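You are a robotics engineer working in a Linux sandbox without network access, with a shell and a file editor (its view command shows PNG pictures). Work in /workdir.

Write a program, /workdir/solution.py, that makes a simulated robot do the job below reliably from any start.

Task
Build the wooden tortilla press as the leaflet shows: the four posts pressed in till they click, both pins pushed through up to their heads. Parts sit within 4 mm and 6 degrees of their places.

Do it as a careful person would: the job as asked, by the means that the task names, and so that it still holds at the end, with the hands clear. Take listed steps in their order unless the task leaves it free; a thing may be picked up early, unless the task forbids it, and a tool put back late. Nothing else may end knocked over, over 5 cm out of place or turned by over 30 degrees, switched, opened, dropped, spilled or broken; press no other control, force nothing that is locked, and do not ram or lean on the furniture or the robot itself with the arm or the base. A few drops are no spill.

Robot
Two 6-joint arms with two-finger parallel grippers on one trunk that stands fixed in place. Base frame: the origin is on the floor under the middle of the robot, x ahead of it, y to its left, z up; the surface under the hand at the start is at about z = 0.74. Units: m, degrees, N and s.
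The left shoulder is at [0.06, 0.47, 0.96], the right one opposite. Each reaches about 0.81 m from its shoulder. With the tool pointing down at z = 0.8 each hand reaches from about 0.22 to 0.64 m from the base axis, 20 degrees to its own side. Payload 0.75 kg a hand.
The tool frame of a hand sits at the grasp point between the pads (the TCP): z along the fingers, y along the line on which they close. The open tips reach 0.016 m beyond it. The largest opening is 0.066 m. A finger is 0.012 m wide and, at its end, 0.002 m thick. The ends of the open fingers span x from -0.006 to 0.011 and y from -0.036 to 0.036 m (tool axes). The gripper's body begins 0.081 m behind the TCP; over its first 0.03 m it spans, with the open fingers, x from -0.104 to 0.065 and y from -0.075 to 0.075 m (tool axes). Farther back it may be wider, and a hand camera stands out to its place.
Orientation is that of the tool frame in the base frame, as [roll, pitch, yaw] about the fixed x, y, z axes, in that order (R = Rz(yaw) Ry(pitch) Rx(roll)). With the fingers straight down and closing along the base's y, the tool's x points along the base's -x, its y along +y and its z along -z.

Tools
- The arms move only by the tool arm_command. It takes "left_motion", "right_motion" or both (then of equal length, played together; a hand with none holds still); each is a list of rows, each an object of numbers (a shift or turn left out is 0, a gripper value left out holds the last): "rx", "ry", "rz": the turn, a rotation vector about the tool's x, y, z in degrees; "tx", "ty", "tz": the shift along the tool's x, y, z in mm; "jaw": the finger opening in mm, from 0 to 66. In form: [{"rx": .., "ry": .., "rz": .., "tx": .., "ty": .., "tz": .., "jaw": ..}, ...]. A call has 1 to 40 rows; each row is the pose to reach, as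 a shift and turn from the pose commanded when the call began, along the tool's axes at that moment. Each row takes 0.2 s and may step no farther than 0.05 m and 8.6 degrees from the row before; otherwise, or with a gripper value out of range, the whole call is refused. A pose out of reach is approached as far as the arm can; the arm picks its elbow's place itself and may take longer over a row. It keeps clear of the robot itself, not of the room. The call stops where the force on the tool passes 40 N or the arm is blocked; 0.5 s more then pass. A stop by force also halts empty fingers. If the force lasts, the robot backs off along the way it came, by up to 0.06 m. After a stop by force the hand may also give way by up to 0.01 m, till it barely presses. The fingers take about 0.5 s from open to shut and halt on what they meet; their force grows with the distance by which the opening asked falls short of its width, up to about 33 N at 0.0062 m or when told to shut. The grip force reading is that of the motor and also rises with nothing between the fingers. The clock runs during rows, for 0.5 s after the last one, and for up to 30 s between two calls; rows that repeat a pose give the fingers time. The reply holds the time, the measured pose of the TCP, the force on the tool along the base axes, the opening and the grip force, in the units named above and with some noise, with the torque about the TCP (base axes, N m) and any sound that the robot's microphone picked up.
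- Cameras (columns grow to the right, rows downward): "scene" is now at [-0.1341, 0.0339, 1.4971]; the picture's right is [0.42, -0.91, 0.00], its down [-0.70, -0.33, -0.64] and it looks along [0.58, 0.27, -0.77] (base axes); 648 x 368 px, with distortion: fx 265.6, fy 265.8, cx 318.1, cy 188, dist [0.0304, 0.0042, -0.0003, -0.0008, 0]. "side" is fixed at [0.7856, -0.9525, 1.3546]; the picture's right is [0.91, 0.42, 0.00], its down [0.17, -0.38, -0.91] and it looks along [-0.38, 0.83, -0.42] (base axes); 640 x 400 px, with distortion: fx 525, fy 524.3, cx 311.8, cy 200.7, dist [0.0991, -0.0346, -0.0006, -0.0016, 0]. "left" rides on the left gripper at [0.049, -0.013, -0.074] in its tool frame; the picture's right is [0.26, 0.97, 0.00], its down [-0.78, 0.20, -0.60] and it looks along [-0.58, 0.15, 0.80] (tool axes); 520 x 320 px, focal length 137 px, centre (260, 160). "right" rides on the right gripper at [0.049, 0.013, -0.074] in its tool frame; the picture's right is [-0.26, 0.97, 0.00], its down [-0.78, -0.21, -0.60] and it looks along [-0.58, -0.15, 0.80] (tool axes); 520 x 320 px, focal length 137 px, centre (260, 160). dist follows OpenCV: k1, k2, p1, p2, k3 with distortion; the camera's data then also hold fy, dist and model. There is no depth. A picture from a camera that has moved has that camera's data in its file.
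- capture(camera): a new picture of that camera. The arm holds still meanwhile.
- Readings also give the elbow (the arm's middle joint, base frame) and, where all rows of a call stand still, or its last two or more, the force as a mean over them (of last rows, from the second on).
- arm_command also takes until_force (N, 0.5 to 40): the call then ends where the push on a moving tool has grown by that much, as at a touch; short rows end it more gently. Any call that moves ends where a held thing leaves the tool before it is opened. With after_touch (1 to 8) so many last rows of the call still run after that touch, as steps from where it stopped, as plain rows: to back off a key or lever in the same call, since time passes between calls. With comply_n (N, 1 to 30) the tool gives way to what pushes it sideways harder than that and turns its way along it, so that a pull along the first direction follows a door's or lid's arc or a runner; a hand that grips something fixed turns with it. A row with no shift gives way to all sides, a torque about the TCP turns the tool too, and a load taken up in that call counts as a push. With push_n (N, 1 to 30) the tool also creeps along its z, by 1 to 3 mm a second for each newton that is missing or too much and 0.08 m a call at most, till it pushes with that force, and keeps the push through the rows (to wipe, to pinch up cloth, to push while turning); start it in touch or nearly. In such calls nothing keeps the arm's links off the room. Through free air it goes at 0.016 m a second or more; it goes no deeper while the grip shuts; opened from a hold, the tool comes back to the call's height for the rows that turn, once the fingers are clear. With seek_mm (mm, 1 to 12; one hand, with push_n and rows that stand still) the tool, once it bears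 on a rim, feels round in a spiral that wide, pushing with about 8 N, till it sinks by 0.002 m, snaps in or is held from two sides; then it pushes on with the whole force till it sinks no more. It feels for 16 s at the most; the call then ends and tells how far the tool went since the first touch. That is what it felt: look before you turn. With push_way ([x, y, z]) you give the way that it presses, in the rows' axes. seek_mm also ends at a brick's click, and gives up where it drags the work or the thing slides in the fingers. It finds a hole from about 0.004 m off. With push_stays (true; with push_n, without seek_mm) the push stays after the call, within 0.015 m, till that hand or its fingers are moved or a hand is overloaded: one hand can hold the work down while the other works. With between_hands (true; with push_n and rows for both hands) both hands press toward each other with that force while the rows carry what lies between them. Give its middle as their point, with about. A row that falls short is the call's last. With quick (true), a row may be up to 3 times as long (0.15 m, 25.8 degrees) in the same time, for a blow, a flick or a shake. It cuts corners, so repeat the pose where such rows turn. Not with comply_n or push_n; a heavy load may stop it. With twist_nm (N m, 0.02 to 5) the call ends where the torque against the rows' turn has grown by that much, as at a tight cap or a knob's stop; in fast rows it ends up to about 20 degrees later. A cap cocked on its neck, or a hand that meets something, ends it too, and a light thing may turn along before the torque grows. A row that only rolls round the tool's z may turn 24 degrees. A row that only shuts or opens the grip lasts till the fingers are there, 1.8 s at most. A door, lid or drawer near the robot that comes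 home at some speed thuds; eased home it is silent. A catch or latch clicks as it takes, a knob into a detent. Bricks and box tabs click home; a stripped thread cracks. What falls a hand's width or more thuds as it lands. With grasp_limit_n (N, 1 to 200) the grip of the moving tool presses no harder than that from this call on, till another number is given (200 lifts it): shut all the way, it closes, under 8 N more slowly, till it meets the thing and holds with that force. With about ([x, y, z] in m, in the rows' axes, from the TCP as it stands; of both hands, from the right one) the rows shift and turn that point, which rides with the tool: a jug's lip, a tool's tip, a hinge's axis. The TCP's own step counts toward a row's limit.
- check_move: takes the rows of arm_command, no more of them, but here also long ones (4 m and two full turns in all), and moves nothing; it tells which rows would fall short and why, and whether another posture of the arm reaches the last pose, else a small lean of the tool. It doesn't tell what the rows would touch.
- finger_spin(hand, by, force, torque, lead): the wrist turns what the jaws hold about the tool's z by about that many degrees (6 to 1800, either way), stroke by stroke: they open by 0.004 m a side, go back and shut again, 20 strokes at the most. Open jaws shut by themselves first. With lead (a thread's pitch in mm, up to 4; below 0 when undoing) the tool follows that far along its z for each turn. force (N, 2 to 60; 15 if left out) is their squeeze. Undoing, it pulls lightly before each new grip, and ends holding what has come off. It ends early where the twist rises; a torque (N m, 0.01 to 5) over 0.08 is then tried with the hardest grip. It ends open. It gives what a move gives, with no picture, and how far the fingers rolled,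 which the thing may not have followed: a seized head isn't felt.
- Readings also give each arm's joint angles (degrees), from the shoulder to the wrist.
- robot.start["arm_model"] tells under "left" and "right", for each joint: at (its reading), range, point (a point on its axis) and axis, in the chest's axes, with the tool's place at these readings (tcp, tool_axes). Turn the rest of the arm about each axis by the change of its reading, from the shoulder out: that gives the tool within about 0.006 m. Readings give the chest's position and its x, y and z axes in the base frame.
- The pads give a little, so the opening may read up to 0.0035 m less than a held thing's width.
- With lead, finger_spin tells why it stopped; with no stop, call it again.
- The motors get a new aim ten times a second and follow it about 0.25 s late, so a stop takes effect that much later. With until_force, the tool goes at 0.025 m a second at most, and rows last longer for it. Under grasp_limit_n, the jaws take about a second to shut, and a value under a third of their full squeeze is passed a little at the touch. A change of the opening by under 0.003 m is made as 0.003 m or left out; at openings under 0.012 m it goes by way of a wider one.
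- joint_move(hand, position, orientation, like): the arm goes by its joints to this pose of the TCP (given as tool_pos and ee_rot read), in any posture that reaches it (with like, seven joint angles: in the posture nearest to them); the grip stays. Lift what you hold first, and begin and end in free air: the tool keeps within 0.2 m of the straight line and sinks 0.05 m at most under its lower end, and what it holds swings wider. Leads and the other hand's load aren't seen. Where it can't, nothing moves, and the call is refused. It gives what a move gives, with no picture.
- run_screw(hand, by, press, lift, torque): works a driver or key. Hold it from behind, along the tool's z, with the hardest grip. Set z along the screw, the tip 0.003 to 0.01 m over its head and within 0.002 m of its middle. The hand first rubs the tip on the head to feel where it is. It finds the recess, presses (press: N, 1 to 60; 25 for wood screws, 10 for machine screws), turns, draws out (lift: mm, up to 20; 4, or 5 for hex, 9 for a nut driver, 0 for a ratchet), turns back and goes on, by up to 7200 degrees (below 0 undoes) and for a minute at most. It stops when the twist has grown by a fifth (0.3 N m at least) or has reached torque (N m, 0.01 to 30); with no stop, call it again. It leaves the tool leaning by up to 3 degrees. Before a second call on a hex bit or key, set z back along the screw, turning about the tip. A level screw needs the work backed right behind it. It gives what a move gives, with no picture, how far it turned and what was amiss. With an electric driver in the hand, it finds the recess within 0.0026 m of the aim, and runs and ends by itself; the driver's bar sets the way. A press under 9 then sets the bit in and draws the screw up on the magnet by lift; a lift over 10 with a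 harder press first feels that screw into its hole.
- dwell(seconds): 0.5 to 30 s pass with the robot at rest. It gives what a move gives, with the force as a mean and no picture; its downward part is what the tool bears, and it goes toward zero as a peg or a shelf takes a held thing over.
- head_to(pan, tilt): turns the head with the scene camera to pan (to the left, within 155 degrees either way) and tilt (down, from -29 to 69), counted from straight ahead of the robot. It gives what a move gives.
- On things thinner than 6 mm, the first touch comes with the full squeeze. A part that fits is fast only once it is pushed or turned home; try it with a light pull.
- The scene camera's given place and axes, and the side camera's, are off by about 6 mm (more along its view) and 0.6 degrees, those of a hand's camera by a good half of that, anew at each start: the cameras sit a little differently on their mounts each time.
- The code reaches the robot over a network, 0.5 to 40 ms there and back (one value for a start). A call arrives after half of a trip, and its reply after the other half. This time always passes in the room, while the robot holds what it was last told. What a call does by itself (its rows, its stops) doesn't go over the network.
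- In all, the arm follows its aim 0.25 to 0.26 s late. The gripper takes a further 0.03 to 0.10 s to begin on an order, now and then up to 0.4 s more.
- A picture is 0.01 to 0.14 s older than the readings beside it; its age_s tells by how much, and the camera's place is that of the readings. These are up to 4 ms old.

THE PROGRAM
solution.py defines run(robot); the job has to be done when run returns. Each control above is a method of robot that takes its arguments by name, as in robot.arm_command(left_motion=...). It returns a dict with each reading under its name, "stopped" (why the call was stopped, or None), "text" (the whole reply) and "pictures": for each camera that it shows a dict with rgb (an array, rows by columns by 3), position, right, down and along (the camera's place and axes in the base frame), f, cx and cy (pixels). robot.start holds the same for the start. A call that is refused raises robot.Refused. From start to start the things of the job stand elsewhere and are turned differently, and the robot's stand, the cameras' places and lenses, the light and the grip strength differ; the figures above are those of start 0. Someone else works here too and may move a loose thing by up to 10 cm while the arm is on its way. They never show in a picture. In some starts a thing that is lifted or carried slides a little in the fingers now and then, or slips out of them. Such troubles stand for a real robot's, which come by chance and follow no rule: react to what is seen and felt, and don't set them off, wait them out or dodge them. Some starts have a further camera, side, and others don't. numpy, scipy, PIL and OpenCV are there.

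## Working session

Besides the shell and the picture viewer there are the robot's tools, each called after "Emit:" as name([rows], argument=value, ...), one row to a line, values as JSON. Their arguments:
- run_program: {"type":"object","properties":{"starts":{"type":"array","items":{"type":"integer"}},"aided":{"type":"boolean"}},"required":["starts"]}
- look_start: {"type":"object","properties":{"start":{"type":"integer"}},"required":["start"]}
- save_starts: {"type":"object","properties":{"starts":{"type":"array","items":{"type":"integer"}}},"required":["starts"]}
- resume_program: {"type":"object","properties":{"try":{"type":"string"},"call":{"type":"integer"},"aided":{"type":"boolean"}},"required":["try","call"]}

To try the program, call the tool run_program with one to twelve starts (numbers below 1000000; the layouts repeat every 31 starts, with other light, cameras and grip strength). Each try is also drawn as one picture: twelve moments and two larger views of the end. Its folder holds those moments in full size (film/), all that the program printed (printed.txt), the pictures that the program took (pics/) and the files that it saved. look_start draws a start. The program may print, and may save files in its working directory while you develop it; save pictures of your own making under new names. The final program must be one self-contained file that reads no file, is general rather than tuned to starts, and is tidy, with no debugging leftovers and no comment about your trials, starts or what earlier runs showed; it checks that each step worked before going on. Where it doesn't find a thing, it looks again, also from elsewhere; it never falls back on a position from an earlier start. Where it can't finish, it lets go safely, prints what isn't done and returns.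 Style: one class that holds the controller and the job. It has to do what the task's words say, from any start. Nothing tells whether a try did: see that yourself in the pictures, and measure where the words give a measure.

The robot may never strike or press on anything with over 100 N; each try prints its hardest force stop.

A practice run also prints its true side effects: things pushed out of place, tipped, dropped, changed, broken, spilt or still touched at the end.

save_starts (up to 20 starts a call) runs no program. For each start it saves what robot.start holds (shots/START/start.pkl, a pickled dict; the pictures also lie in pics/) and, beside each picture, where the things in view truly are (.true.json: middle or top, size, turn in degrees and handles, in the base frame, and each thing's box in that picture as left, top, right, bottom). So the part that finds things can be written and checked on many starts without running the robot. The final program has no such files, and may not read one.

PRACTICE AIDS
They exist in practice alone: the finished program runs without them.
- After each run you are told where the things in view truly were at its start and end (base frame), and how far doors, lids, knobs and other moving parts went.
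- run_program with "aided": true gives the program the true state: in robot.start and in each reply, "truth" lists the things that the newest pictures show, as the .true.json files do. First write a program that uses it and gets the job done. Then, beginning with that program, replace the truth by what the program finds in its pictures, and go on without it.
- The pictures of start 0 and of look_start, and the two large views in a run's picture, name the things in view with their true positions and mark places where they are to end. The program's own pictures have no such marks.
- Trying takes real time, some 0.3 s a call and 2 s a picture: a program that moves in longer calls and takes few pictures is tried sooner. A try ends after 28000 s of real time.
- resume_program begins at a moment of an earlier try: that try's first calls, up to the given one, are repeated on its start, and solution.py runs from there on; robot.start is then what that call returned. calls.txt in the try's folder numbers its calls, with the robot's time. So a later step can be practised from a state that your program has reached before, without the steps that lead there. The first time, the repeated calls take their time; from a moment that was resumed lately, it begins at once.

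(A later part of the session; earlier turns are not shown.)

```bash
cd /workdir && wc -l src/*.py && ls runs | tail -15
```

```text
   277 src/a_geom.py
   223 src/b_shapes.py
    30 src/bb_steps.py
   206 src/c_vision.py
   184 src/cc_detect.py
   288 src/d_sense.py
   210 src/e_find.py
   189 src/f_move.py
   138 src/g_plan.py
   167 src/h_hands.py
   123 src/hh_drag.py
   287 src/i_fit.py
   103 src/j_job.py
  2425 total
023_start84
023_start89
023_start90
024_start100
024_start102
024_start104
024_start105
024_start106
024_start107
024_start108
024_start110
024_start113
024_start95
024_start96
024_start97
```

```bash
cd /workdir && cat src/j_job.py src/e_find.py
```

```text
    # ------------------------------------------------------------ the job

    def wake(self):
        for side, arm in self.arms.items():
            self.calibrate_mount(dict(self.robot.start["pictures"][side], camera=self.cameras[side]), arm)
            self.swing(arm, PARKED)
        self.note(self.robot.head_to(pan=14, tilt=50))
        self.take_stock()

    def withdraw(self, arm):
        """Takes a hand out of whatever it is in: an empty one backwards, a full one upwards."""
        self.relax(arm)
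        if not arm.held:
            self.set_jaw(arm, arm.opening + 0.012)
        if self.path_room(arm, [arm.joints, arm.joints], arm.opening)[0][0] < 0.03:
            tool = self.pose(arm)
            try:
                self.glide(arm, shift(0, 0, 0.05) @ tool if arm.held else tool @ shift(0, 0, -0.05), 0.3)
            except Setback:
                self.follow(arm, [self.raised(arm, arm.joints, 0.05)], 0.3)
        if arm.stopped:
            self.swing(arm, arm.joints + arm.lag)

    def recover(self):
        """After a setback: frees both hands and lays down a part that sits badly in the fingers."""
        job, self.job = self.job, None
        for arm in self.arms.values():
            if arm.held and arm.stopped:
                self.set_jaw(arm, 0)
        if job and job.arm.held:
            if job.part.step or self.clicks > job.clicks or self.remaining(job) < job.step.lodged:
                self.release(job)
            else:
                self.advance(job, job.step.short + job.step.hover)
        for arm in sorted(self.arms.values(), key=lambda arm: bool(arm.held)):
            self.withdraw(arm)
        for arm in self.arms.values():
            if arm.held:
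                arm.mishaps += 1
                if arm.mishaps > 1 or not arm.held.sure:
                    self.set_down(arm)
                elif self.blind(arm):
                    self.show(arm)
        if any(not thing.sure or thing.missed > 2 for thing in self.things if thing.kind in FIXTURES):
            self.take_stock()
        if not self.base.sure:
            self.locate(self.base)

    def review(self, last):
        """The pins hold it all together: one that has come back out since it was pushed home is not done."""
        for pin in self.things:
            if pin.kind == "pin" and pin.step is not last and self.examine(pin.step, pin):
                pin.done = -self.offset(pin.step, pin) @ pin.step.way < 2.5 * MM

    def left_to_do(self):
        return [step for step in STEPS if not any(thing.step is step and thing.done for thing in self.things)]

    def attempt(self, step, troubled):
        """One go at a step; after the last one comes a review. Gives the setback, if there is one."""
        try:
            if any(arm.aim is None for arm in self.arms.values()):
                self.wake()
            if troubled:
                self.recover()
            for arm in self.arms.values():
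                if not arm.calibrated:
                    self.calibrate(arm)
            self.carry_out(step)
            if not self.left_to_do():
                self.review(step)
        except TROUBLES as setback:
            return setback
        return None

    def finish(self):
        """Leaves nothing in the hands and takes them clear."""
        for arm in self.arms.values():
            for _ in range(3):
                try:
                    self.withdraw(arm)
                    if arm.held:
                        self.set_down(arm)
                    self.park(arm)
                    break
                except TROUBLES:
                    continue

    def build(self):
        goes, setback = dict.fromkeys((step.name for step in STEPS), 0), None
        while (steps := self.left_to_do()) and goes[steps[0].name] < PATIENCE:
            goes[steps[0].name] += 1
            setback = self.attempt(steps[0], setback)
        self.finish()
        if steps:
            reason = setback or f"the {steps[0].name} does not go home"
            print(f"Not done: {', '.join(step.name for step in steps)}. Last setback: {reason}.")
        else:
            print("The tortilla press is built.")


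def run(robot):
    PressBuilder(robot).build()

    # ------------------------------------------------------------ finding

    def level(self, thing):
        """A function that gives the height of what the thing would lie on at some places."""
        holders = [each for each in self.known() if each is not thing and each.kind in thing.shape.holders]

        def height(places):
            result = np.full(len(places), TABLE)
            for holder in holders:
                own, half = placed(self.pose(holder), holder.shape.blocks)[0]
                above = (np.abs((places[:, :2] - own[:2, 3]) @ own[:2, :2]) < half[:2]).all(1)
                result[above] = np.maximum(result[above], own[2, 3] + half[2] + 0.01 * (holder.kind == "rest"))
            return result

        return height

    def laid(self, thing, pose):
        """The pose nearest to this one in which the thing lies on what is under it."""
        shape = thing.shape
        lies, middle = shape.lies, apply(pose, shape.model.middle[None])
        if thing.kind == "pin":
            rest = self.first("rest")
            lies = lies[:1] if distances(middle, placed(self.pose(rest), rest.shape.blocks))[0] < 0.02 else lies[1:]
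        lies = (lies[:, None] @ shape.symmetries).reshape(-1, 4, 4)
        lie = lies[(lies[:, 2, :3] @ pose[2, :3]).argmax()]
        turned = pose @ inverse(lie)
        yaw = np.degrees(np.arctan2(turned[1, 0] - turned[0, 1], turned[0, 0] + turned[1, 1]))
        return shift(np.r_[middle[0, :2], self.level(thing)(middle)]) @ turn(Z, yaw) @ lie

    def judge(self, view, maps, thing, pose, leaning=False):
        """Fits the thing to the picture from this pose on, and rates the outcome by its colours and its edges."""
        shape = thing.shape
        self.put(thing, None, pose, np.zeros((6, 6)))
        doubt = self.freedom(thing, 3, 5, (3, 9) if leaning else shape.wobble)
        doubt[:3, :3] += np.diag((0.05 * np.ptp(shape.model.corners, axis=0) * (np.abs(pose[2, :3]) < 0.1)) ** 2)
        result = fit(view.picture, view.camera, self.scene(thing), 0,
                     doubt + self.doubt(thing, view.picture["camera"]) / 4 + spread(1.2, 0.3), 6)
        if not result:
            return Record(score=0)
        pose = pose @ from_twist(result.twist)
        sunk = max(TABLE - apply(pose, shape.model.corners)[:, 2].min(), 0) * leaning
        ray = apply(pose, shape.model.middle[None])[0] - view.camera[:3, 3]
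        pose = shift(ray * sunk / min(ray[2], -0.01)) @ pose
        gap = distances(apply(pose, shape.skin), self.furniture(*self.family(thing))).min()
        unlikely = gap < -0.012 or (leaning and (gap > 5 * MM or sunk > 9 * MM))
        colour = 0 if unlikely else max(exact_score(view, shape.model, maps, pose), 0)
        return Record(pose=pose if leaning else self.laid(thing, pose), doubt=doubt, fit=result, share=result.share,
                      score=colour * (result.share + 0.05) ** 1.5)

    def detect(self, picture, thing, near=None):
        """Seeks the thing anew in a picture, near a point or anywhere. Gives how well it was met, 0 if not at all."""
        shape, before, close = thing.shape, self.pose(thing), among(picture["camera"].parent, self.arms.values())
        view = read_view(picture, self.pose(picture["camera"]), self.scene(None, *self.family(thing)), self.table)
        maps = evidence(view, shape.model)

        def allowed(places, margin):
            inside = within(self.table, places, margin + 0.03)
            return inside if near is None else inside & (norm(places[:, :2] - near[:2], axis=1) < 0.14 + margin)

        def best_of(poses, *more, leaning=False):
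            options = [self.judge(view, maps, thing, pose, leaning) for pose in poses] + list(more)
            return max(options, key=lambda option: option.score, default=Record(score=0))

        best = best_of(suggest(view, shape, maps, self.level(thing), allowed, 8)
                       + [self.laid(thing, before)] * thing.found)
        if best.score:
            pivots = np.array([shape.model.middle, shape.model.solids[0].corners.mean(0)])
            middle, core = shift(apply(best.pose, pivots))
            best = best_of([pivot @ turn(Z, angle) @ inverse(pivot) @ best.pose for pivot, angle in
                            ((middle, 180), (core, 0), (core, 90), (core, 180), (core, 270))], best)
            if close and shape.mass and best.share < 0.75:
                poses = leanings(view, shape, maps, middle[:3, 3], self.furniture(thing))
                leaning = best_of([best.pose] + poses, leaning=True)
                best = leaning if leaning.score > best.score and leaning.share > best.share + 0.12 else best
        if best.score < (100 if close else 15) or best.share < (GOOD_SHARE if close else 0.35):
            self.put(thing, None, before, self.freedom(thing))
            return 0
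        self.put(thing, None, best.pose, best.doubt)
        thing.found, thing.missed = True, 0
        if close or best.share > SURE_SHARE:
            self.loosen(thing, self.freedom(thing, 40, 20, (0, 0)))
            self.take_in(picture, thing, best.fit)
        return best.share

    def vagueness(self, arm, tool, thing):
        """How vague a picture from this pose of the tool would leave the place of the thing's lead."""
        camera = self.cameras[arm.side]
        edges = outline(self.lenses[arm.side], tool @ camera.pose, self.scene(thing, arm), 0)
        doubt = np.linalg.inv(edges.jacobian.T @ edges.jacobian + np.linalg.inv(self.freedom(thing)))
        lever = adjoint(shift(-thing.shape.lead))[:3]
        return np.sqrt(np.trace(lever @ doubt @ lever.T) + (0.4 * MM) ** 2)

    def inspect(self, arm, point, distance, thing=None, roll=None, gap=0.018):
        """Brings the hand's camera to where it sees the point well, and the thing if one is given, and takes a
        picture. Gives None where the arm can't get there."""
        tilt, lean, spin = combinations((0, 20, 35, 50, 65), range(0, 360, 30), range(0, 360, 20))
        tools = (shift(point) @ turn(Z, lean) @ turn(Y, tilt) @ turn(Z, spin - lean) @ turn(X, 180)
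                 @ shift(0, 0, -distance))
        cost, bends = self.reach(arm, tools[:, None])
        joints = np.nan_to_num(postures(arm.side, tools)[np.arange(len(tools)), bends])
        cost += ((tilt - 15) / 40) ** 2 + np.abs(joints - arm.joints).max(1) / 150
        if roll is not None:
            cost += ((joints[:, 5] - roll) / 40) ** 2
        if thing:
            cost += 6 * hidden(apply(inverse(tools) @ self.pose(thing), thing.shape.skin)).mean(1)
        for earlier in self.viewpoints:
            cost += 2 * (norm(tools[:, :3] - earlier[:3], axis=(1, 2)) < 0.7)
        index = cost.reshape(-1, 18).argmin(1) + 18 * np.arange(len(cost) // 18)
        options = []
        for i in index[np.argsort(cost[index])][:np.isfinite(cost[index]).sum()]:
            goal = joints[i] - arm.basis @ arm.errors
            if len(options) < (20 if thing else 1) and self.path_room(arm, [goal, goal], WIDEST)[0].min() > gap:
                options.append((cost[i] + (2 * np.log(self.vagueness(arm, tools[i], thing)) if thing else 0), i))
        if not options:
            return None
        i = min(options)[1]
        self.travel(arm, tools[i], bends[i], None if arm.held else WIDEST)
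        return self.photograph(arm.side)

    def spot(self, arm, part, *more):
        """Looks at the part in the other hand from where it shows best. Gives whether the view from there is good."""
        picture = self.inspect(arm, self.middle(part), 0.11, part, gap=0.035)
        if picture:
            self.study(picture, (part, *more))
        return bool(picture) and self.vagueness(arm, self.pose(arm), part) < 1.4 * MM

    def close_up(self, point, distance, thing=None):
        """A picture of the point by the hand that is nearer to it, or else by the other."""
        for arm in sorted(self.arms.values(), key=lambda arm: norm(point - SHOULDERS[arm.side]) + 0.2 * bool(arm.held)):
            if norm(point[:2] - self.pose(self.other(arm))[:2, 3]) < 0.35:
                self.stand_by(self.other(arm))
            for farther in (0, 0.08):
                picture = self.inspect(arm, point, distance + farther, thing)
                if picture:
                    return picture
        return None

    def overview(self):
        for arm in self.arms.values():
            self.park(arm)
        return self.photograph("scene")

    def confirm(self, thing):
        """Finds the thing anew in a close picture of where it seems to be."""
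        for _ in range(3):
            near = self.middle(thing)
            picture = self.close_up(near, 0.05 + thing.shape.model.radius, thing)
            if not picture:
                break
            self.study(picture)
            share = self.detect(picture, thing, near)
            if not share:
                break
            if share > SURE_SHARE - 0.05 * len(self.viewpoints) and norm(self.middle(thing) - near) < 0.04:
                thing.sure = True
                break
            self.viewpoints.append(self.pose(picture["camera"].parent))
        self.viewpoints.clear()
        return thing.sure

    def search_pictures(self, thing):
        """Pictures in which a missing part may show: of where it is likely, from the head, then of all the table."""
        likely = [self.middle(each) for each in self.known()
                  if each is thing or (thing.kind, each.kind) == ("pin", "rest")]
        yield from (self.close_up(np.r_[point[:2], TABLE], 0.16) for point in likely[::-1])
        yield self.overview()
        spots = np.array([(x, y, TABLE) for x in np.linspace(self.table[0, 0] + 0.08, 0.7, 4)
                          for y in np.linspace(*self.table[:, 1] + (0.12, -0.15), 6)])
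        start = likely[-1] if likely else np.zeros(3)
        yield from (self.close_up(spot, 0.17) for spot in spots[np.argsort(norm(spots - start, axis=1))])

    def locate(self, part):
        """Makes sure where a part is, looking ever farther afield."""
        part.sure = False
        if part.found and self.confirm(part):
            return
        for picture in filter(None, self.search_pictures(part)):
            self.study(picture)
            if self.detect(picture, part) and self.confirm(part):
                return
        part.found = False
        raise Setback(f"the {part.kind} is nowhere to be seen")

    def take_stock(self):
        """Finds from the head all that is missing or has moved. Only large things are seen well enough from there."""
        picture = self.overview()
        self.study(picture)
        self.table = find_table(picture, self.pose(picture["camera"]))
        for thing in self.things:
            if thing.parent is None and (not thing.sure or thing.missed > 1) and thing.kind != "pin":
                thing.sure = self.detect(picture, thing) > SURE_SHARE and thing.kind in LARGE

    def survey(self):
        """Makes sure of every loose part that is in doubt."""
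        for thing in self.things:
            if thing.kind not in FIXTURES and thing.parent is None and (not thing.sure or thing.missed > 1):
                self.locate(thing)

    def calibrate(self, arm):
        """Learns the arm's errors from how the large things look from several postures."""
        marks = [thing for thing in self.things if thing.sure and thing.kind in LARGE and thing.kind != "leaflet"]
        marks.sort(key=lambda thing: norm(self.middle(thing) - SHOULDERS[arm.side]))
        for thing, roll in zip(marks * 3, (0, 60, -60)):
            picture = self.inspect(arm, self.middle(thing), 0.18, roll=roll, gap=0.035)
            if picture:
                self.study(picture)
        self.park(arm)
        arm.calibrated = True
```

```bash
cd /workdir && cat src/d_sense.py src/h_hands.py
```

```text
# ---------------------------------------------------------------- the controller and the job

# An arm's errors: joint offsets, give per N m, a part that changes from posture to posture, the shoulder's shift.
LOCAL, STAND = slice(12, 18), slice(18, 21)
LOCAL_ERROR = np.array([0.05, 0.05, 0.07, 0.12, 0.12, 0.15])
ARM_ERROR = np.r_[[1.5, 1.5, 2, 3, 3, 3], [1e-4, 0.12, 0.25, 0.8, 0.8, 1e-4], LOCAL_ERROR, [4 * MM] * 3]
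GOOD_SHARE, SURE_SHARE = 0.45, 0.65
DRAG_COST = 2.5
PATIENCE = 14
PARKED, STANDING_BY, SHOWING = np.array([[0, -28, 95, 0, 85, 0], [0, -12, 95, 0, 85, 0], [-52, 18, 88, 0, 64, 0.0]])
INVENTORY = ("base", "plate", "leaflet", "board", "tall post", "tall post", "short post", "short post", "block",
             "rest", "lever", "pin", "pin")
FIXTURES = ("leaflet", "board", "rest")
LARGE = ("base", "plate") + FIXTURES


def among(body, bodies):
    return any(body is each for each in bodies)


def is_held(thing):
    return hasattr(thing.parent, "joints")


class Setback(Exception):
    """Something did not go as planned; the step is worth another try."""


TROUBLES = (Setback, ArithmeticError, LookupError, ValueError, cv2.error)  # a search or a fit may also break down


class PressBuilder:
    def __init__(self, robot):
        self.robot = robot
        self.covariance = np.zeros((0, 0))
        self.bodies, self.things, self.arms, self.cameras = [], [], {}, {}
        self.lenses, self.viewpoints, self.clicks, self.job = robot.start["pictures"], [], 0, None
        self.table = np.array([[0.0, -1.0], [1.0, 1.0]])
        for side in SHOULDERS:
            self.arms[side] = Record(
                side=side, errors=np.zeros(len(ARM_ERROR)), states=self.add_states(np.diag(ARM_ERROR ** 2)),
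                joints=None, aim=None, way=np.zeros(6), lag=np.array([0, -0.6, -0.3, 0, 0, 0.0]),
                play=np.array([0.3, 0.45, 0.35, 0.12, 0.15, 0.35]),
                held=None, width=0.0, mishaps=0, stopped=False, calibrated=False)
            self.cameras[side] = self.add_body(self.arms[side], hand_camera_mount(side), spread((2, 2, 4), 0.35))
        head = Record(parent=None, pose=np.eye(4), states=None)
        self.cameras["scene"] = self.add_body(head, np.eye(4), spread((6, 6, 11), 0.6))
        for kind in INVENTORY:
            self.things.append(self.add_body(None, np.eye(4), spread(1, 1), kind=kind, shape=SHAPES[kind], found=False,
                                             sure=False, seen=0, absent=False, missed=0, tried=[], drags=0,
                                             step=None, done=False))
        self.base = self.first("base")
        self.note(robot.start)

    # ------------------------------------------------------------ the estimate

    def add_states(self, covariance):
        first = len(self.covariance)
        self.covariance = block_diag(self.covariance, covariance)
        return np.arange(first, len(self.covariance))

    def add_body(self, parent, pose, covariance, **more):
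        self.bodies.append(Record(parent=parent, pose=pose, states=self.add_states(covariance), **more))
        return self.bodies[-1]

    def other(self, arm):
        return self.arms["left" if arm.side == "right" else "right"]

    def error_basis(self, arm, joints):
        """How the joints' true angles depend on the arm's errors."""
        torques = gravity_torques(chain(arm.side, joints), arm.held.shape.mass if arm.held else 0)
        return np.c_[np.eye(6), np.diag(torques), np.eye(6), np.zeros((6, 3))]

    def arm_frames(self, arm):
        frames = chain(arm.side, arm.joints + arm.basis @ arm.errors)
        return shift(arm.errors[STAND]) @ np.array(frames)

    def pose(self, body):
        """Where an arm's tool, a camera or a thing is in the room."""
        if body is None:
            return np.eye(4)
        return self.arm_frames(body)[-1] if hasattr(body, "joints") else self.pose(body.parent) @ body.pose

    def jacobian(self, body):
        """How the body's twist depends on the filter's states."""
        result = np.zeros((6, len(self.covariance)))
        if hasattr(body, "joints"):
            frames = self.arm_frames(body)
            back = inverse(frames[-1])
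            axes = np.array([adjoint(back @ joint)[:, 3:] @ axis for joint, axis in zip(frames, JOINT_AXES)])
            result[:, body.states] = np.radians(axes.T) @ body.basis
            result[:3, body.states[STAND]] = back[:3, :3]
        elif body is not None:
            result = adjoint(inverse(body.pose)) @ self.jacobian(body.parent)
            if body.states is not None:
                result[:, body.states] += np.eye(6)
        return result

    def relative(self, body, reference):
        """The body's pose as seen from the reference, and the jacobian of its twist."""
        pose = inverse(self.pose(reference)) @ self.pose(body)
        return pose, self.jacobian(body) - adjoint(inverse(pose)) @ self.jacobian(reference)

    def doubt(self, body, reference):
        jacobian = self.relative(body, reference)[1]
        return jacobian @ self.covariance @ jacobian.T

    def measure(self, body, reference, pose, information, slope, floor):
        """Takes in a measured pose of the body as seen from the reference."""
        soften = np.linalg.inv(np.eye(6) + information @ floor)
        information, slope = soften @ information, soften @ slope
        done = np.zeros(len(self.covariance))
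        for _ in range(3):
            present, jacobian = self.relative(body, reference)
            miss = to_twist(inverse(present) @ pose) + jacobian @ done
            cross = self.covariance @ jacobian.T
            gain = cross @ np.linalg.inv(np.eye(6) + information @ jacobian @ cross)
            change = gain @ (information @ miss + slope) - done
            done += change
            for arm in self.arms.values():
                arm.errors += change[arm.states]
            for each in self.bodies:
                each.pose = each.pose @ from_twist(change[each.states])
            if norm(jacobian @ change) < 0.01:
                break
        self.covariance -= gain @ information @ cross.T
        self.covariance = (self.covariance + self.covariance.T) / 2

    def loosen(self, body, covariance):
        self.covariance[np.ix_(body.states, body.states)] += covariance

    def put(self, body, parent, pose, covariance):
        """Forgets what was known of the body and sets it anew."""
        body.parent, body.pose = parent, pose
        self.covariance[body.states] = self.covariance[:, body.states] = 0
        self.loosen(body, covariance)

    def attach(self, body, parent):
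        """From now on the body moves with this parent."""
        pose, jacobian = self.relative(body, parent)
        cross = jacobian @ self.covariance
        self.covariance[body.states], self.covariance[:, body.states] = cross, cross.T
        self.covariance[np.ix_(body.states, body.states)] = cross @ jacobian.T
        body.parent, body.pose = parent, pose

    def note(self, reply):
        """Takes in the readings of a reply."""
        self.clicks += "heard: snap" in reply["text"]
        for side, arm in self.arms.items():
            tool = shift(reply[side + "_tool_pos"])
            tool[:3, :3] = Rotation.from_euler("xyz", reply[side + "_ee_rot"], degrees=True).as_matrix()
            sense = -1 if side == "left" else 1
            coarse = np.delete(reply[side + "_joint angles"], 2) * [sense, 1, 1, sense, 1, sense]
            joints = min(postures(side, tool), key=lambda each: np.abs(each - coarse).max())
            joints = joints if np.abs(joints - coarse).max() < 1 else coarse
            if arm.joints is not None and np.abs(joints - arm.joints).max() > 0.1:
                keep = 0.9 * np.exp(-np.abs(joints - arm.joints).max() / 20)
                local = arm.states[LOCAL]
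                arm.errors[LOCAL] *= keep
                self.covariance[local] *= keep
                self.covariance[:, local] *= keep
                self.covariance[local, local] += (1 - keep ** 2) * LOCAL_ERROR ** 2
            arm.joints, arm.basis = joints, self.error_basis(arm, joints)
            arm.opening = reply[side + "_gripper_width"]
        return reply

    # ------------------------------------------------------------ looking

    def middle(self, thing):
        return apply(self.pose(thing), thing.shape.model.middle[None])[0]

    def first(self, kind):
        return self.things[INVENTORY.index(kind)]

    def known(self):
        return [thing for thing in self.things if thing.found]

    def family(self, thing):
        """The thing and all that has been fitted to it."""
        return [thing] + [member for each in self.things if each.parent is thing for member in self.family(each)]

    def robot_scene(self, *without):
        scene = [(PLATFORM_MODEL, np.eye(4))]
        for arm in self.arms.values():
            frames = self.arm_frames(arm)
            fingers = [frames[-1] @ shift(0, way * arm.opening / 2, 0) for way in (1, -1)]
            if not among(arm, without):
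                scene += [(LIMB_MODEL, frames[1] @ turn(Y, ELBOW_SET)), (LIMB_MODEL, frames[3]),
                          (BODY_MODEL, frames[-1]), *zip(FINGERTIP_MODELS, fingers), *zip(KNUCKLE_MODELS, fingers)]
        return scene

    def scene(self, first, *without):
        """All that may show in a picture, beginning with the given thing, if any."""
        things = [first] * bool(first) + [thing for thing in self.known() if not among(thing, (first, *without))]
        return [(thing.shape.model, self.pose(thing)) for thing in things] + self.robot_scene(*without)

    def photograph(self, name):
        reply = self.robot.capture(camera=name)
        picture = dict(reply["pictures"][name], camera=self.cameras[name])
        self.clicks += "heard: snap" in reply["text"]
        if name not in self.arms:
            picture["camera"].parent.pose = stated_pose(picture)
        return picture

    def look(self, name, *focus):
        """Takes a picture and learns from it."""
        self.study(self.photograph(name), focus)

    def study(self, picture, focus=()):
        """Fits to the picture all things that are not in doubt. A held pin is no use to its own hand's camera."""
        camera, things = picture["camera"], self.known()
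        scene = self.scene(None)
        for thing in self.things:
            thing.seen, thing.absent = 0, False
        sighted = [(thing, outline(picture, self.pose(camera), scene, k)) for k, thing in enumerate(things)
                   if (thing.sure or among(thing, focus))
                   and not (thing.kind == "pin" and thing.parent is camera.parent)]
        sighted.sort(key=lambda each: (each[0].missed > 0, -len(each[1].pixels)))
        standing = [(thing, edges) for thing, edges in sighted if not is_held(thing) and len(edges.pixels) >= 10]
        guess = self.guess_camera(picture, standing) if standing else None
        for thing, edges in sighted:
            if len(edges.pixels) >= 10 or among(thing, focus):
                self.sight(picture, thing, among(thing, focus), None if is_held(thing) else guess)
                guess = None if thing.seen and not is_held(thing) and len(edges.pixels) > 60 else guess

    def guess_camera(self, picture, sighted):
        """Where a camera of doubtful pose is, judged by all that stands in its view; None if it is known well."""
        pose, doubt = self.pose(picture["camera"]), self.doubt(picture["camera"], sighted[0][0])
        edges = Record(pixels=np.vstack([each.pixels for _, each in sighted]),
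                       normals=np.vstack([each.normals for _, each in sighted]),
                       sides=np.hstack([each.sides for _, each in sighted]),
                       jacobian=np.vstack([-each.jacobian @ adjoint(inverse(self.pose(thing)) @ pose)
                                           for thing, each in sighted]))
        if np.median(norm(edges.jacobian @ root(doubt), axis=1)) < 2.5:
            return None
        return pose @ from_twist(search(picture, edges, root(doubt)))

    def sight(self, picture, thing, in_focus, guess=None):
        """Fits one thing to the picture. A thing in focus is also sought farther off, for it may have moved."""
        camera, scene = picture["camera"], self.scene(thing)
        self.loosen(thing, spread(0.03, 0.02))
        pose, doubt = self.pose(camera), self.doubt(thing, camera)
        if guess is not None:
            lever = adjoint(inverse(scene[0][1]) @ guess)
            pose, doubt = guess, self.doubt(thing, None) + lever @ spread(3, 0.7) @ lever.T
        doubt = 2 * doubt + thing.shape.blur
        result = fit(picture, pose, scene, 0, doubt)
        if in_focus:
            freedom = self.freedom(thing)
            wider = fit(picture, pose, scene, 0, doubt + freedom)
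            if wider and wider.share > GOOD_SHARE and (
                    not result or wider.share > result.share + 0.05 + 4 / wider.count):
                self.loosen(thing, freedom)
                result = wider
        if result and result.share > GOOD_SHARE + 2 / result.count:
            self.take_in(picture, thing, result)
        elif result and result.count > 40 and result.share < 0.35:
            thing.absent, thing.missed = True, thing.missed + 1
        return result

    def take_in(self, picture, thing, result):
        """Learns from a fit. How far off a thing is shows worst, and the more so the smaller it seems."""
        ray = unit(inverse(result.relative)[:3, 3] - thing.shape.model.middle)
        depth = 0.1 * norm(result.relative[:3, 3]) ** 2 / (picture["f"] * thing.shape.model.radius)
        floor = thing.shape.blur + block_diag(np.outer(ray, ray) * depth ** 2, np.zeros((3, 3)))
        self.measure(thing, picture["camera"], result.relative, result.information, result.slope, floor)
        thing.seen, thing.missed = result.share, 0

    def freedom(self, thing, millimetres=7, degrees=8, otherwise=(0.3, 0.5)):
        """The covariance of a slide, between the fingers for a held thing and else level, and of what else it does."""
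        if is_held(thing):
            axes = inverse(thing.pose) @ shift(0, 0, 0.006) @ turn(X, 90)
        else:
            axes = inverse(self.pose(thing)) @ shift(self.middle(thing))
        slide = spread((millimetres, millimetres, otherwise[0]), (otherwise[1], otherwise[1], degrees))
        return adjoint(axes) @ slide @ adjoint(axes).T

    def calibrate_mount(self, picture, arm):
        """Finds how a hand's camera sits on its mount from the fingertips in its picture."""
        camera = picture["camera"]
        for model, way in zip(FINGERTIP_MODELS, (1, -1)):
            finger = Record(parent=arm, pose=shift(0, way * arm.opening / 2, 0), states=None)
            scene = [(model, self.pose(finger))] + [each for each in self.robot_scene() if each[0] is not model]
            result = fit(picture, self.pose(camera), scene, 0, 2 * self.doubt(finger, camera))
            if result and result.share > 0.7:
                self.measure(finger, camera, result.relative, result.information, result.slope, spread(0.15, 0.7))

    # ------------------------------------------------------------ taking and handing over

    def grip_pose(self, part, hold, back=0.0):
        return self.pose(part) @ hold.grip @ shift(0, 0, -back)

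    def watch(self, arm, part):
        """Looks with the hand's camera. The part has to show well, the less so the more often it has been tried."""
        self.look(arm.side, part)
        if part.seen < max(SURE_SHARE - 0.05 * (len(part.tried) + part.drags), GOOD_SHARE):
            self.doubt_about([part])

    def check(self, arm, *things):
        """Looks with the hand's camera at things that may be hidden; they must not be plainly absent."""
        self.look(arm.side, *things)
        self.doubt_about([thing for thing in things if thing.absent])

    @staticmethod
    def doubt_about(things):
        for thing in things:
            thing.sure = thing.done
        if things:
            raise Setback(" and ".join(thing.kind for thing in things) + " not where expected")

    def close_on(self, arm, part, hold):
        """Shuts the fingers on the part, which then lies square and midway between them."""
        self.set_jaw(arm, 0)
        if not -5 * MM < arm.opening - hold.width < 2.5 * MM:
            part.sure = is_held(part)
            raise Setback(f"the grip on the {part.kind} is {arm.opening / MM:.0f} mm wide")
        miss = to_twist(inverse(hold.grip) @ self.relative(arm, part)[0]) * [1, 0, 1, 0, 1, 0]
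        arm.held, arm.width, arm.mishaps = part, hold.width, 0
        self.put(part, arm, inverse(hold.grip @ from_twist(miss)), np.zeros((6, 6)))
        self.loosen(part, self.freedom(part, 1.5, 2.5))

    def let_go(self, arm, parent):
        """Leaves the held part where it is and draws the hand back."""
        part, arm.held = arm.held, None
        self.attach(part, parent)
        self.loosen(part, spread(1, 2))
        self.relax(arm)
        self.set_jaw(arm, arm.width + 0.01)
        self.glide(arm, self.pose(arm) @ shift(0, 0, -0.04), 0.3)

    def take(self, part, hold):
        arm = hold.arm
        self.stand_by(self.other(arm))
        part.tried.append(hold.grip)
        self.travel(arm, self.grip_pose(part, hold, 0.05), hold.bend, hold.opening)
        self.watch(arm, part)
        self.settle(arm, self.grip_pose(part, hold, 0.025), 3 * MM)
        self.watch(arm, part)
        run = np.array([[self.grip_pose(part, hold, back) for back in (0, 0.02)]])
        gap = self.room(run, np.array([hold.opening]), self.furniture())[0]
        if gap < 0.3 * MM:
            raise Setback(f"no room to grip the {part.kind}")
        self.settle(arm, self.grip_pose(part, hold, 0.02), np.clip(gap / 3, 0.8 * MM, 1.5 * MM))
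        self.glide(arm, self.grip_pose(part, hold, 0.003), 0.25)
        self.settle(arm, self.grip_pose(part, hold), 1.5 * MM, tries=2)
        self.close_on(arm, part, hold)

    def pick(self, part, hold):
        self.take(part, hold)
        self.glide(hold.arm, shift(0, 0, 0.04) @ self.pose(hold.arm), 0.3)
        self.check(hold.arm, part)

    def hand_over(self, giver, part, hold):
        taker, meeting = self.other(giver), hold.meeting
        self.stand_by(taker)
        self.travel(giver, meeting.pose @ inverse(part.pose), meeting.bends[0])
        self.check(giver, part)
        self.travel(taker, self.grip_pose(part, hold, 0.06), meeting.bends[1], hold.width + 0.016)
        self.check(taker, part)
        self.settle(taker, self.grip_pose(part, hold, 0.03), 2 * MM)
        self.look(taker.side, part)
        self.glide(taker, self.grip_pose(part, hold, 0.003), 0.25)
        self.settle(taker, self.grip_pose(part, hold), 1.2 * MM, tries=3)
        self.close_on(taker, part, hold)
        giver.held = None
        self.set_jaw(giver, giver.width + 0.016)
        self.glide(giver, self.pose(giver) @ shift(0, 0, -0.06), 0.4)
        self.look(giver.side, part)
        self.look(taker.side, part)
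        if self.blind(taker):
            self.loosen(part, self.freedom(part, 0.7, 2))
            self.spot(giver, part)

    def blind(self, arm):
        """Whether the hand's own camera can't tell how the part sits in the fingers."""
        return arm.held.kind == "pin" or self.vagueness(arm, self.pose(arm), arm.held) > 1.7 * MM

    def show(self, arm):
        """Holds the part out to the other hand's camera, for it may have turned in the fingers."""
        self.stand_by(self.other(arm))
        self.travel_to(arm, SHOWING * [np.sign(SHOULDERS[arm.side][1]), 1, 1, 1, 1, 1])
        self.loosen(arm.held, self.freedom(arm.held, 2, 5))
        if self.spot(self.other(arm), arm.held) and not arm.held.seen:
            self.doubt_about([arm.held])

    def set_down(self, arm):
        """Lays the held part on a free spot of the table, flat if the grip lets it."""
        part, shape = arm.held, arm.held.shape
        turns = np.vstack([shape.lies[:2, None] @ shape.symmetries]).reshape(-1, 4, 4) @ inverse(part.pose)
        turns = np.vstack([turns[np.argsort(turns[:, 2, 2])[:1]], turn(X, 180)[None]])
        turns[:, :3, 3] -= apply(turns @ part.pose, shape.model.middle[None])[:, 0]
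        own = np.vstack([apply(part.pose, shape.model.corners), gripper_skin(arm.width + 0.01)])
        turns[:, 2, 3] += TABLE + (1.5 if part.sure else 6) * MM - apply(turns, own)[..., 2].min(1)
        x, y, yaw, way = combinations(np.arange(0.3, 0.61, 0.04), np.arange(-0.3, 0.61, 0.04), range(0, 360, 45),
                                      (0, 1))
        tools = shift(np.c_[x, y, 0 * x]) @ turn(Z, yaw) @ turns[way.astype(int)]
        gaps = distances(apply(tools @ part.pose, shape.skin[::3]), self.furniture(part), 0.05).min(1)
        cost = 2 * way + angle_between(tools[:, :3, 2], -Z) / 30 + 80 * (0.05 - gaps) + 4 * np.abs(y - 0.2)
        inside = within(self.table, np.c_[x, y], -0.02 - shape.model.radius)
        runs = np.stack([shift(0, 0, 0.05) @ tools, tools, tools @ shift(0, 0, -0.04)], 1)
        ways = self.rate(arm, runs, np.where((gaps > 0.006) & inside, cost, np.inf), np.full(len(runs), arm.width),
                         self.furniture(part), slice(0, 3), (5 * MM,))
        i = ways.cost.argmin()
        if not np.isfinite(ways.cost[i]):
            raise Setback(f"no room to lay the {part.kind} down")
        self.stand_by(self.other(arm))
        self.travel(arm, runs[i, 0], ways.bend[i])
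        self.glide(arm, tools[i], 0.2)
        part.sure = False
        self.let_go(arm, None)

    def pick_up(self, step):
        """Picks the handiest part for the step, or first drags it to where it is handled better."""
        parts = [thing for thing in self.things if thing.kind == step.kind and thing.parent is None]
        onward = self.onward(step, parts[0])
        hold, part = min(((self.plan_pick(part, onward), part) for part in parts), key=lambda each: each[0].cost)
        route = None
        for each in parts if step.kind != "plate" else ():
            route = self.plan_drag(each, onward, route.cost if route else min(hold.cost, 30) - each.drags) or route
        if route:
            self.drag(route)
        elif np.isfinite(hold.cost):
            self.pick(part, hold)
        else:
            part.sure = False
            raise Setback(f"no way to handle the {part.kind}")

    def fetch(self, step):
        """Gets a part for the step into a hand that can place it. Gives that arm."""
        for _ in range(8):
            arm = next((arm for arm in self.arms.values() if arm.held), None)
            if not arm:
                self.survey()
                self.pick_up(step)
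                continue
            part = arm.held
            if part.kind != step.kind:
                self.set_down(arm)
                continue
            direct = self.present_ways(arm, step, part).cost.min()
            hold = self.plan_handover(arm, part, self.onward(step, part)) if direct > 5 else Record(cost=np.inf)
            if hold.cost + 1.5 < direct:
                self.hand_over(arm, part, hold)
            elif np.isfinite(direct):
                self.stand_by(self.other(arm))
                return arm
            else:
                self.set_down(arm)
        raise Setback(f"the {step.name} is hard to get hold of")

    def stand_by(self, arm):
        """Takes an idle hand to its own side."""
        if self.pose(arm)[1, 3] * np.sign(SHOULDERS[arm.side][1]) < 0.4:
            self.travel_to(arm, STANDING_BY)
```

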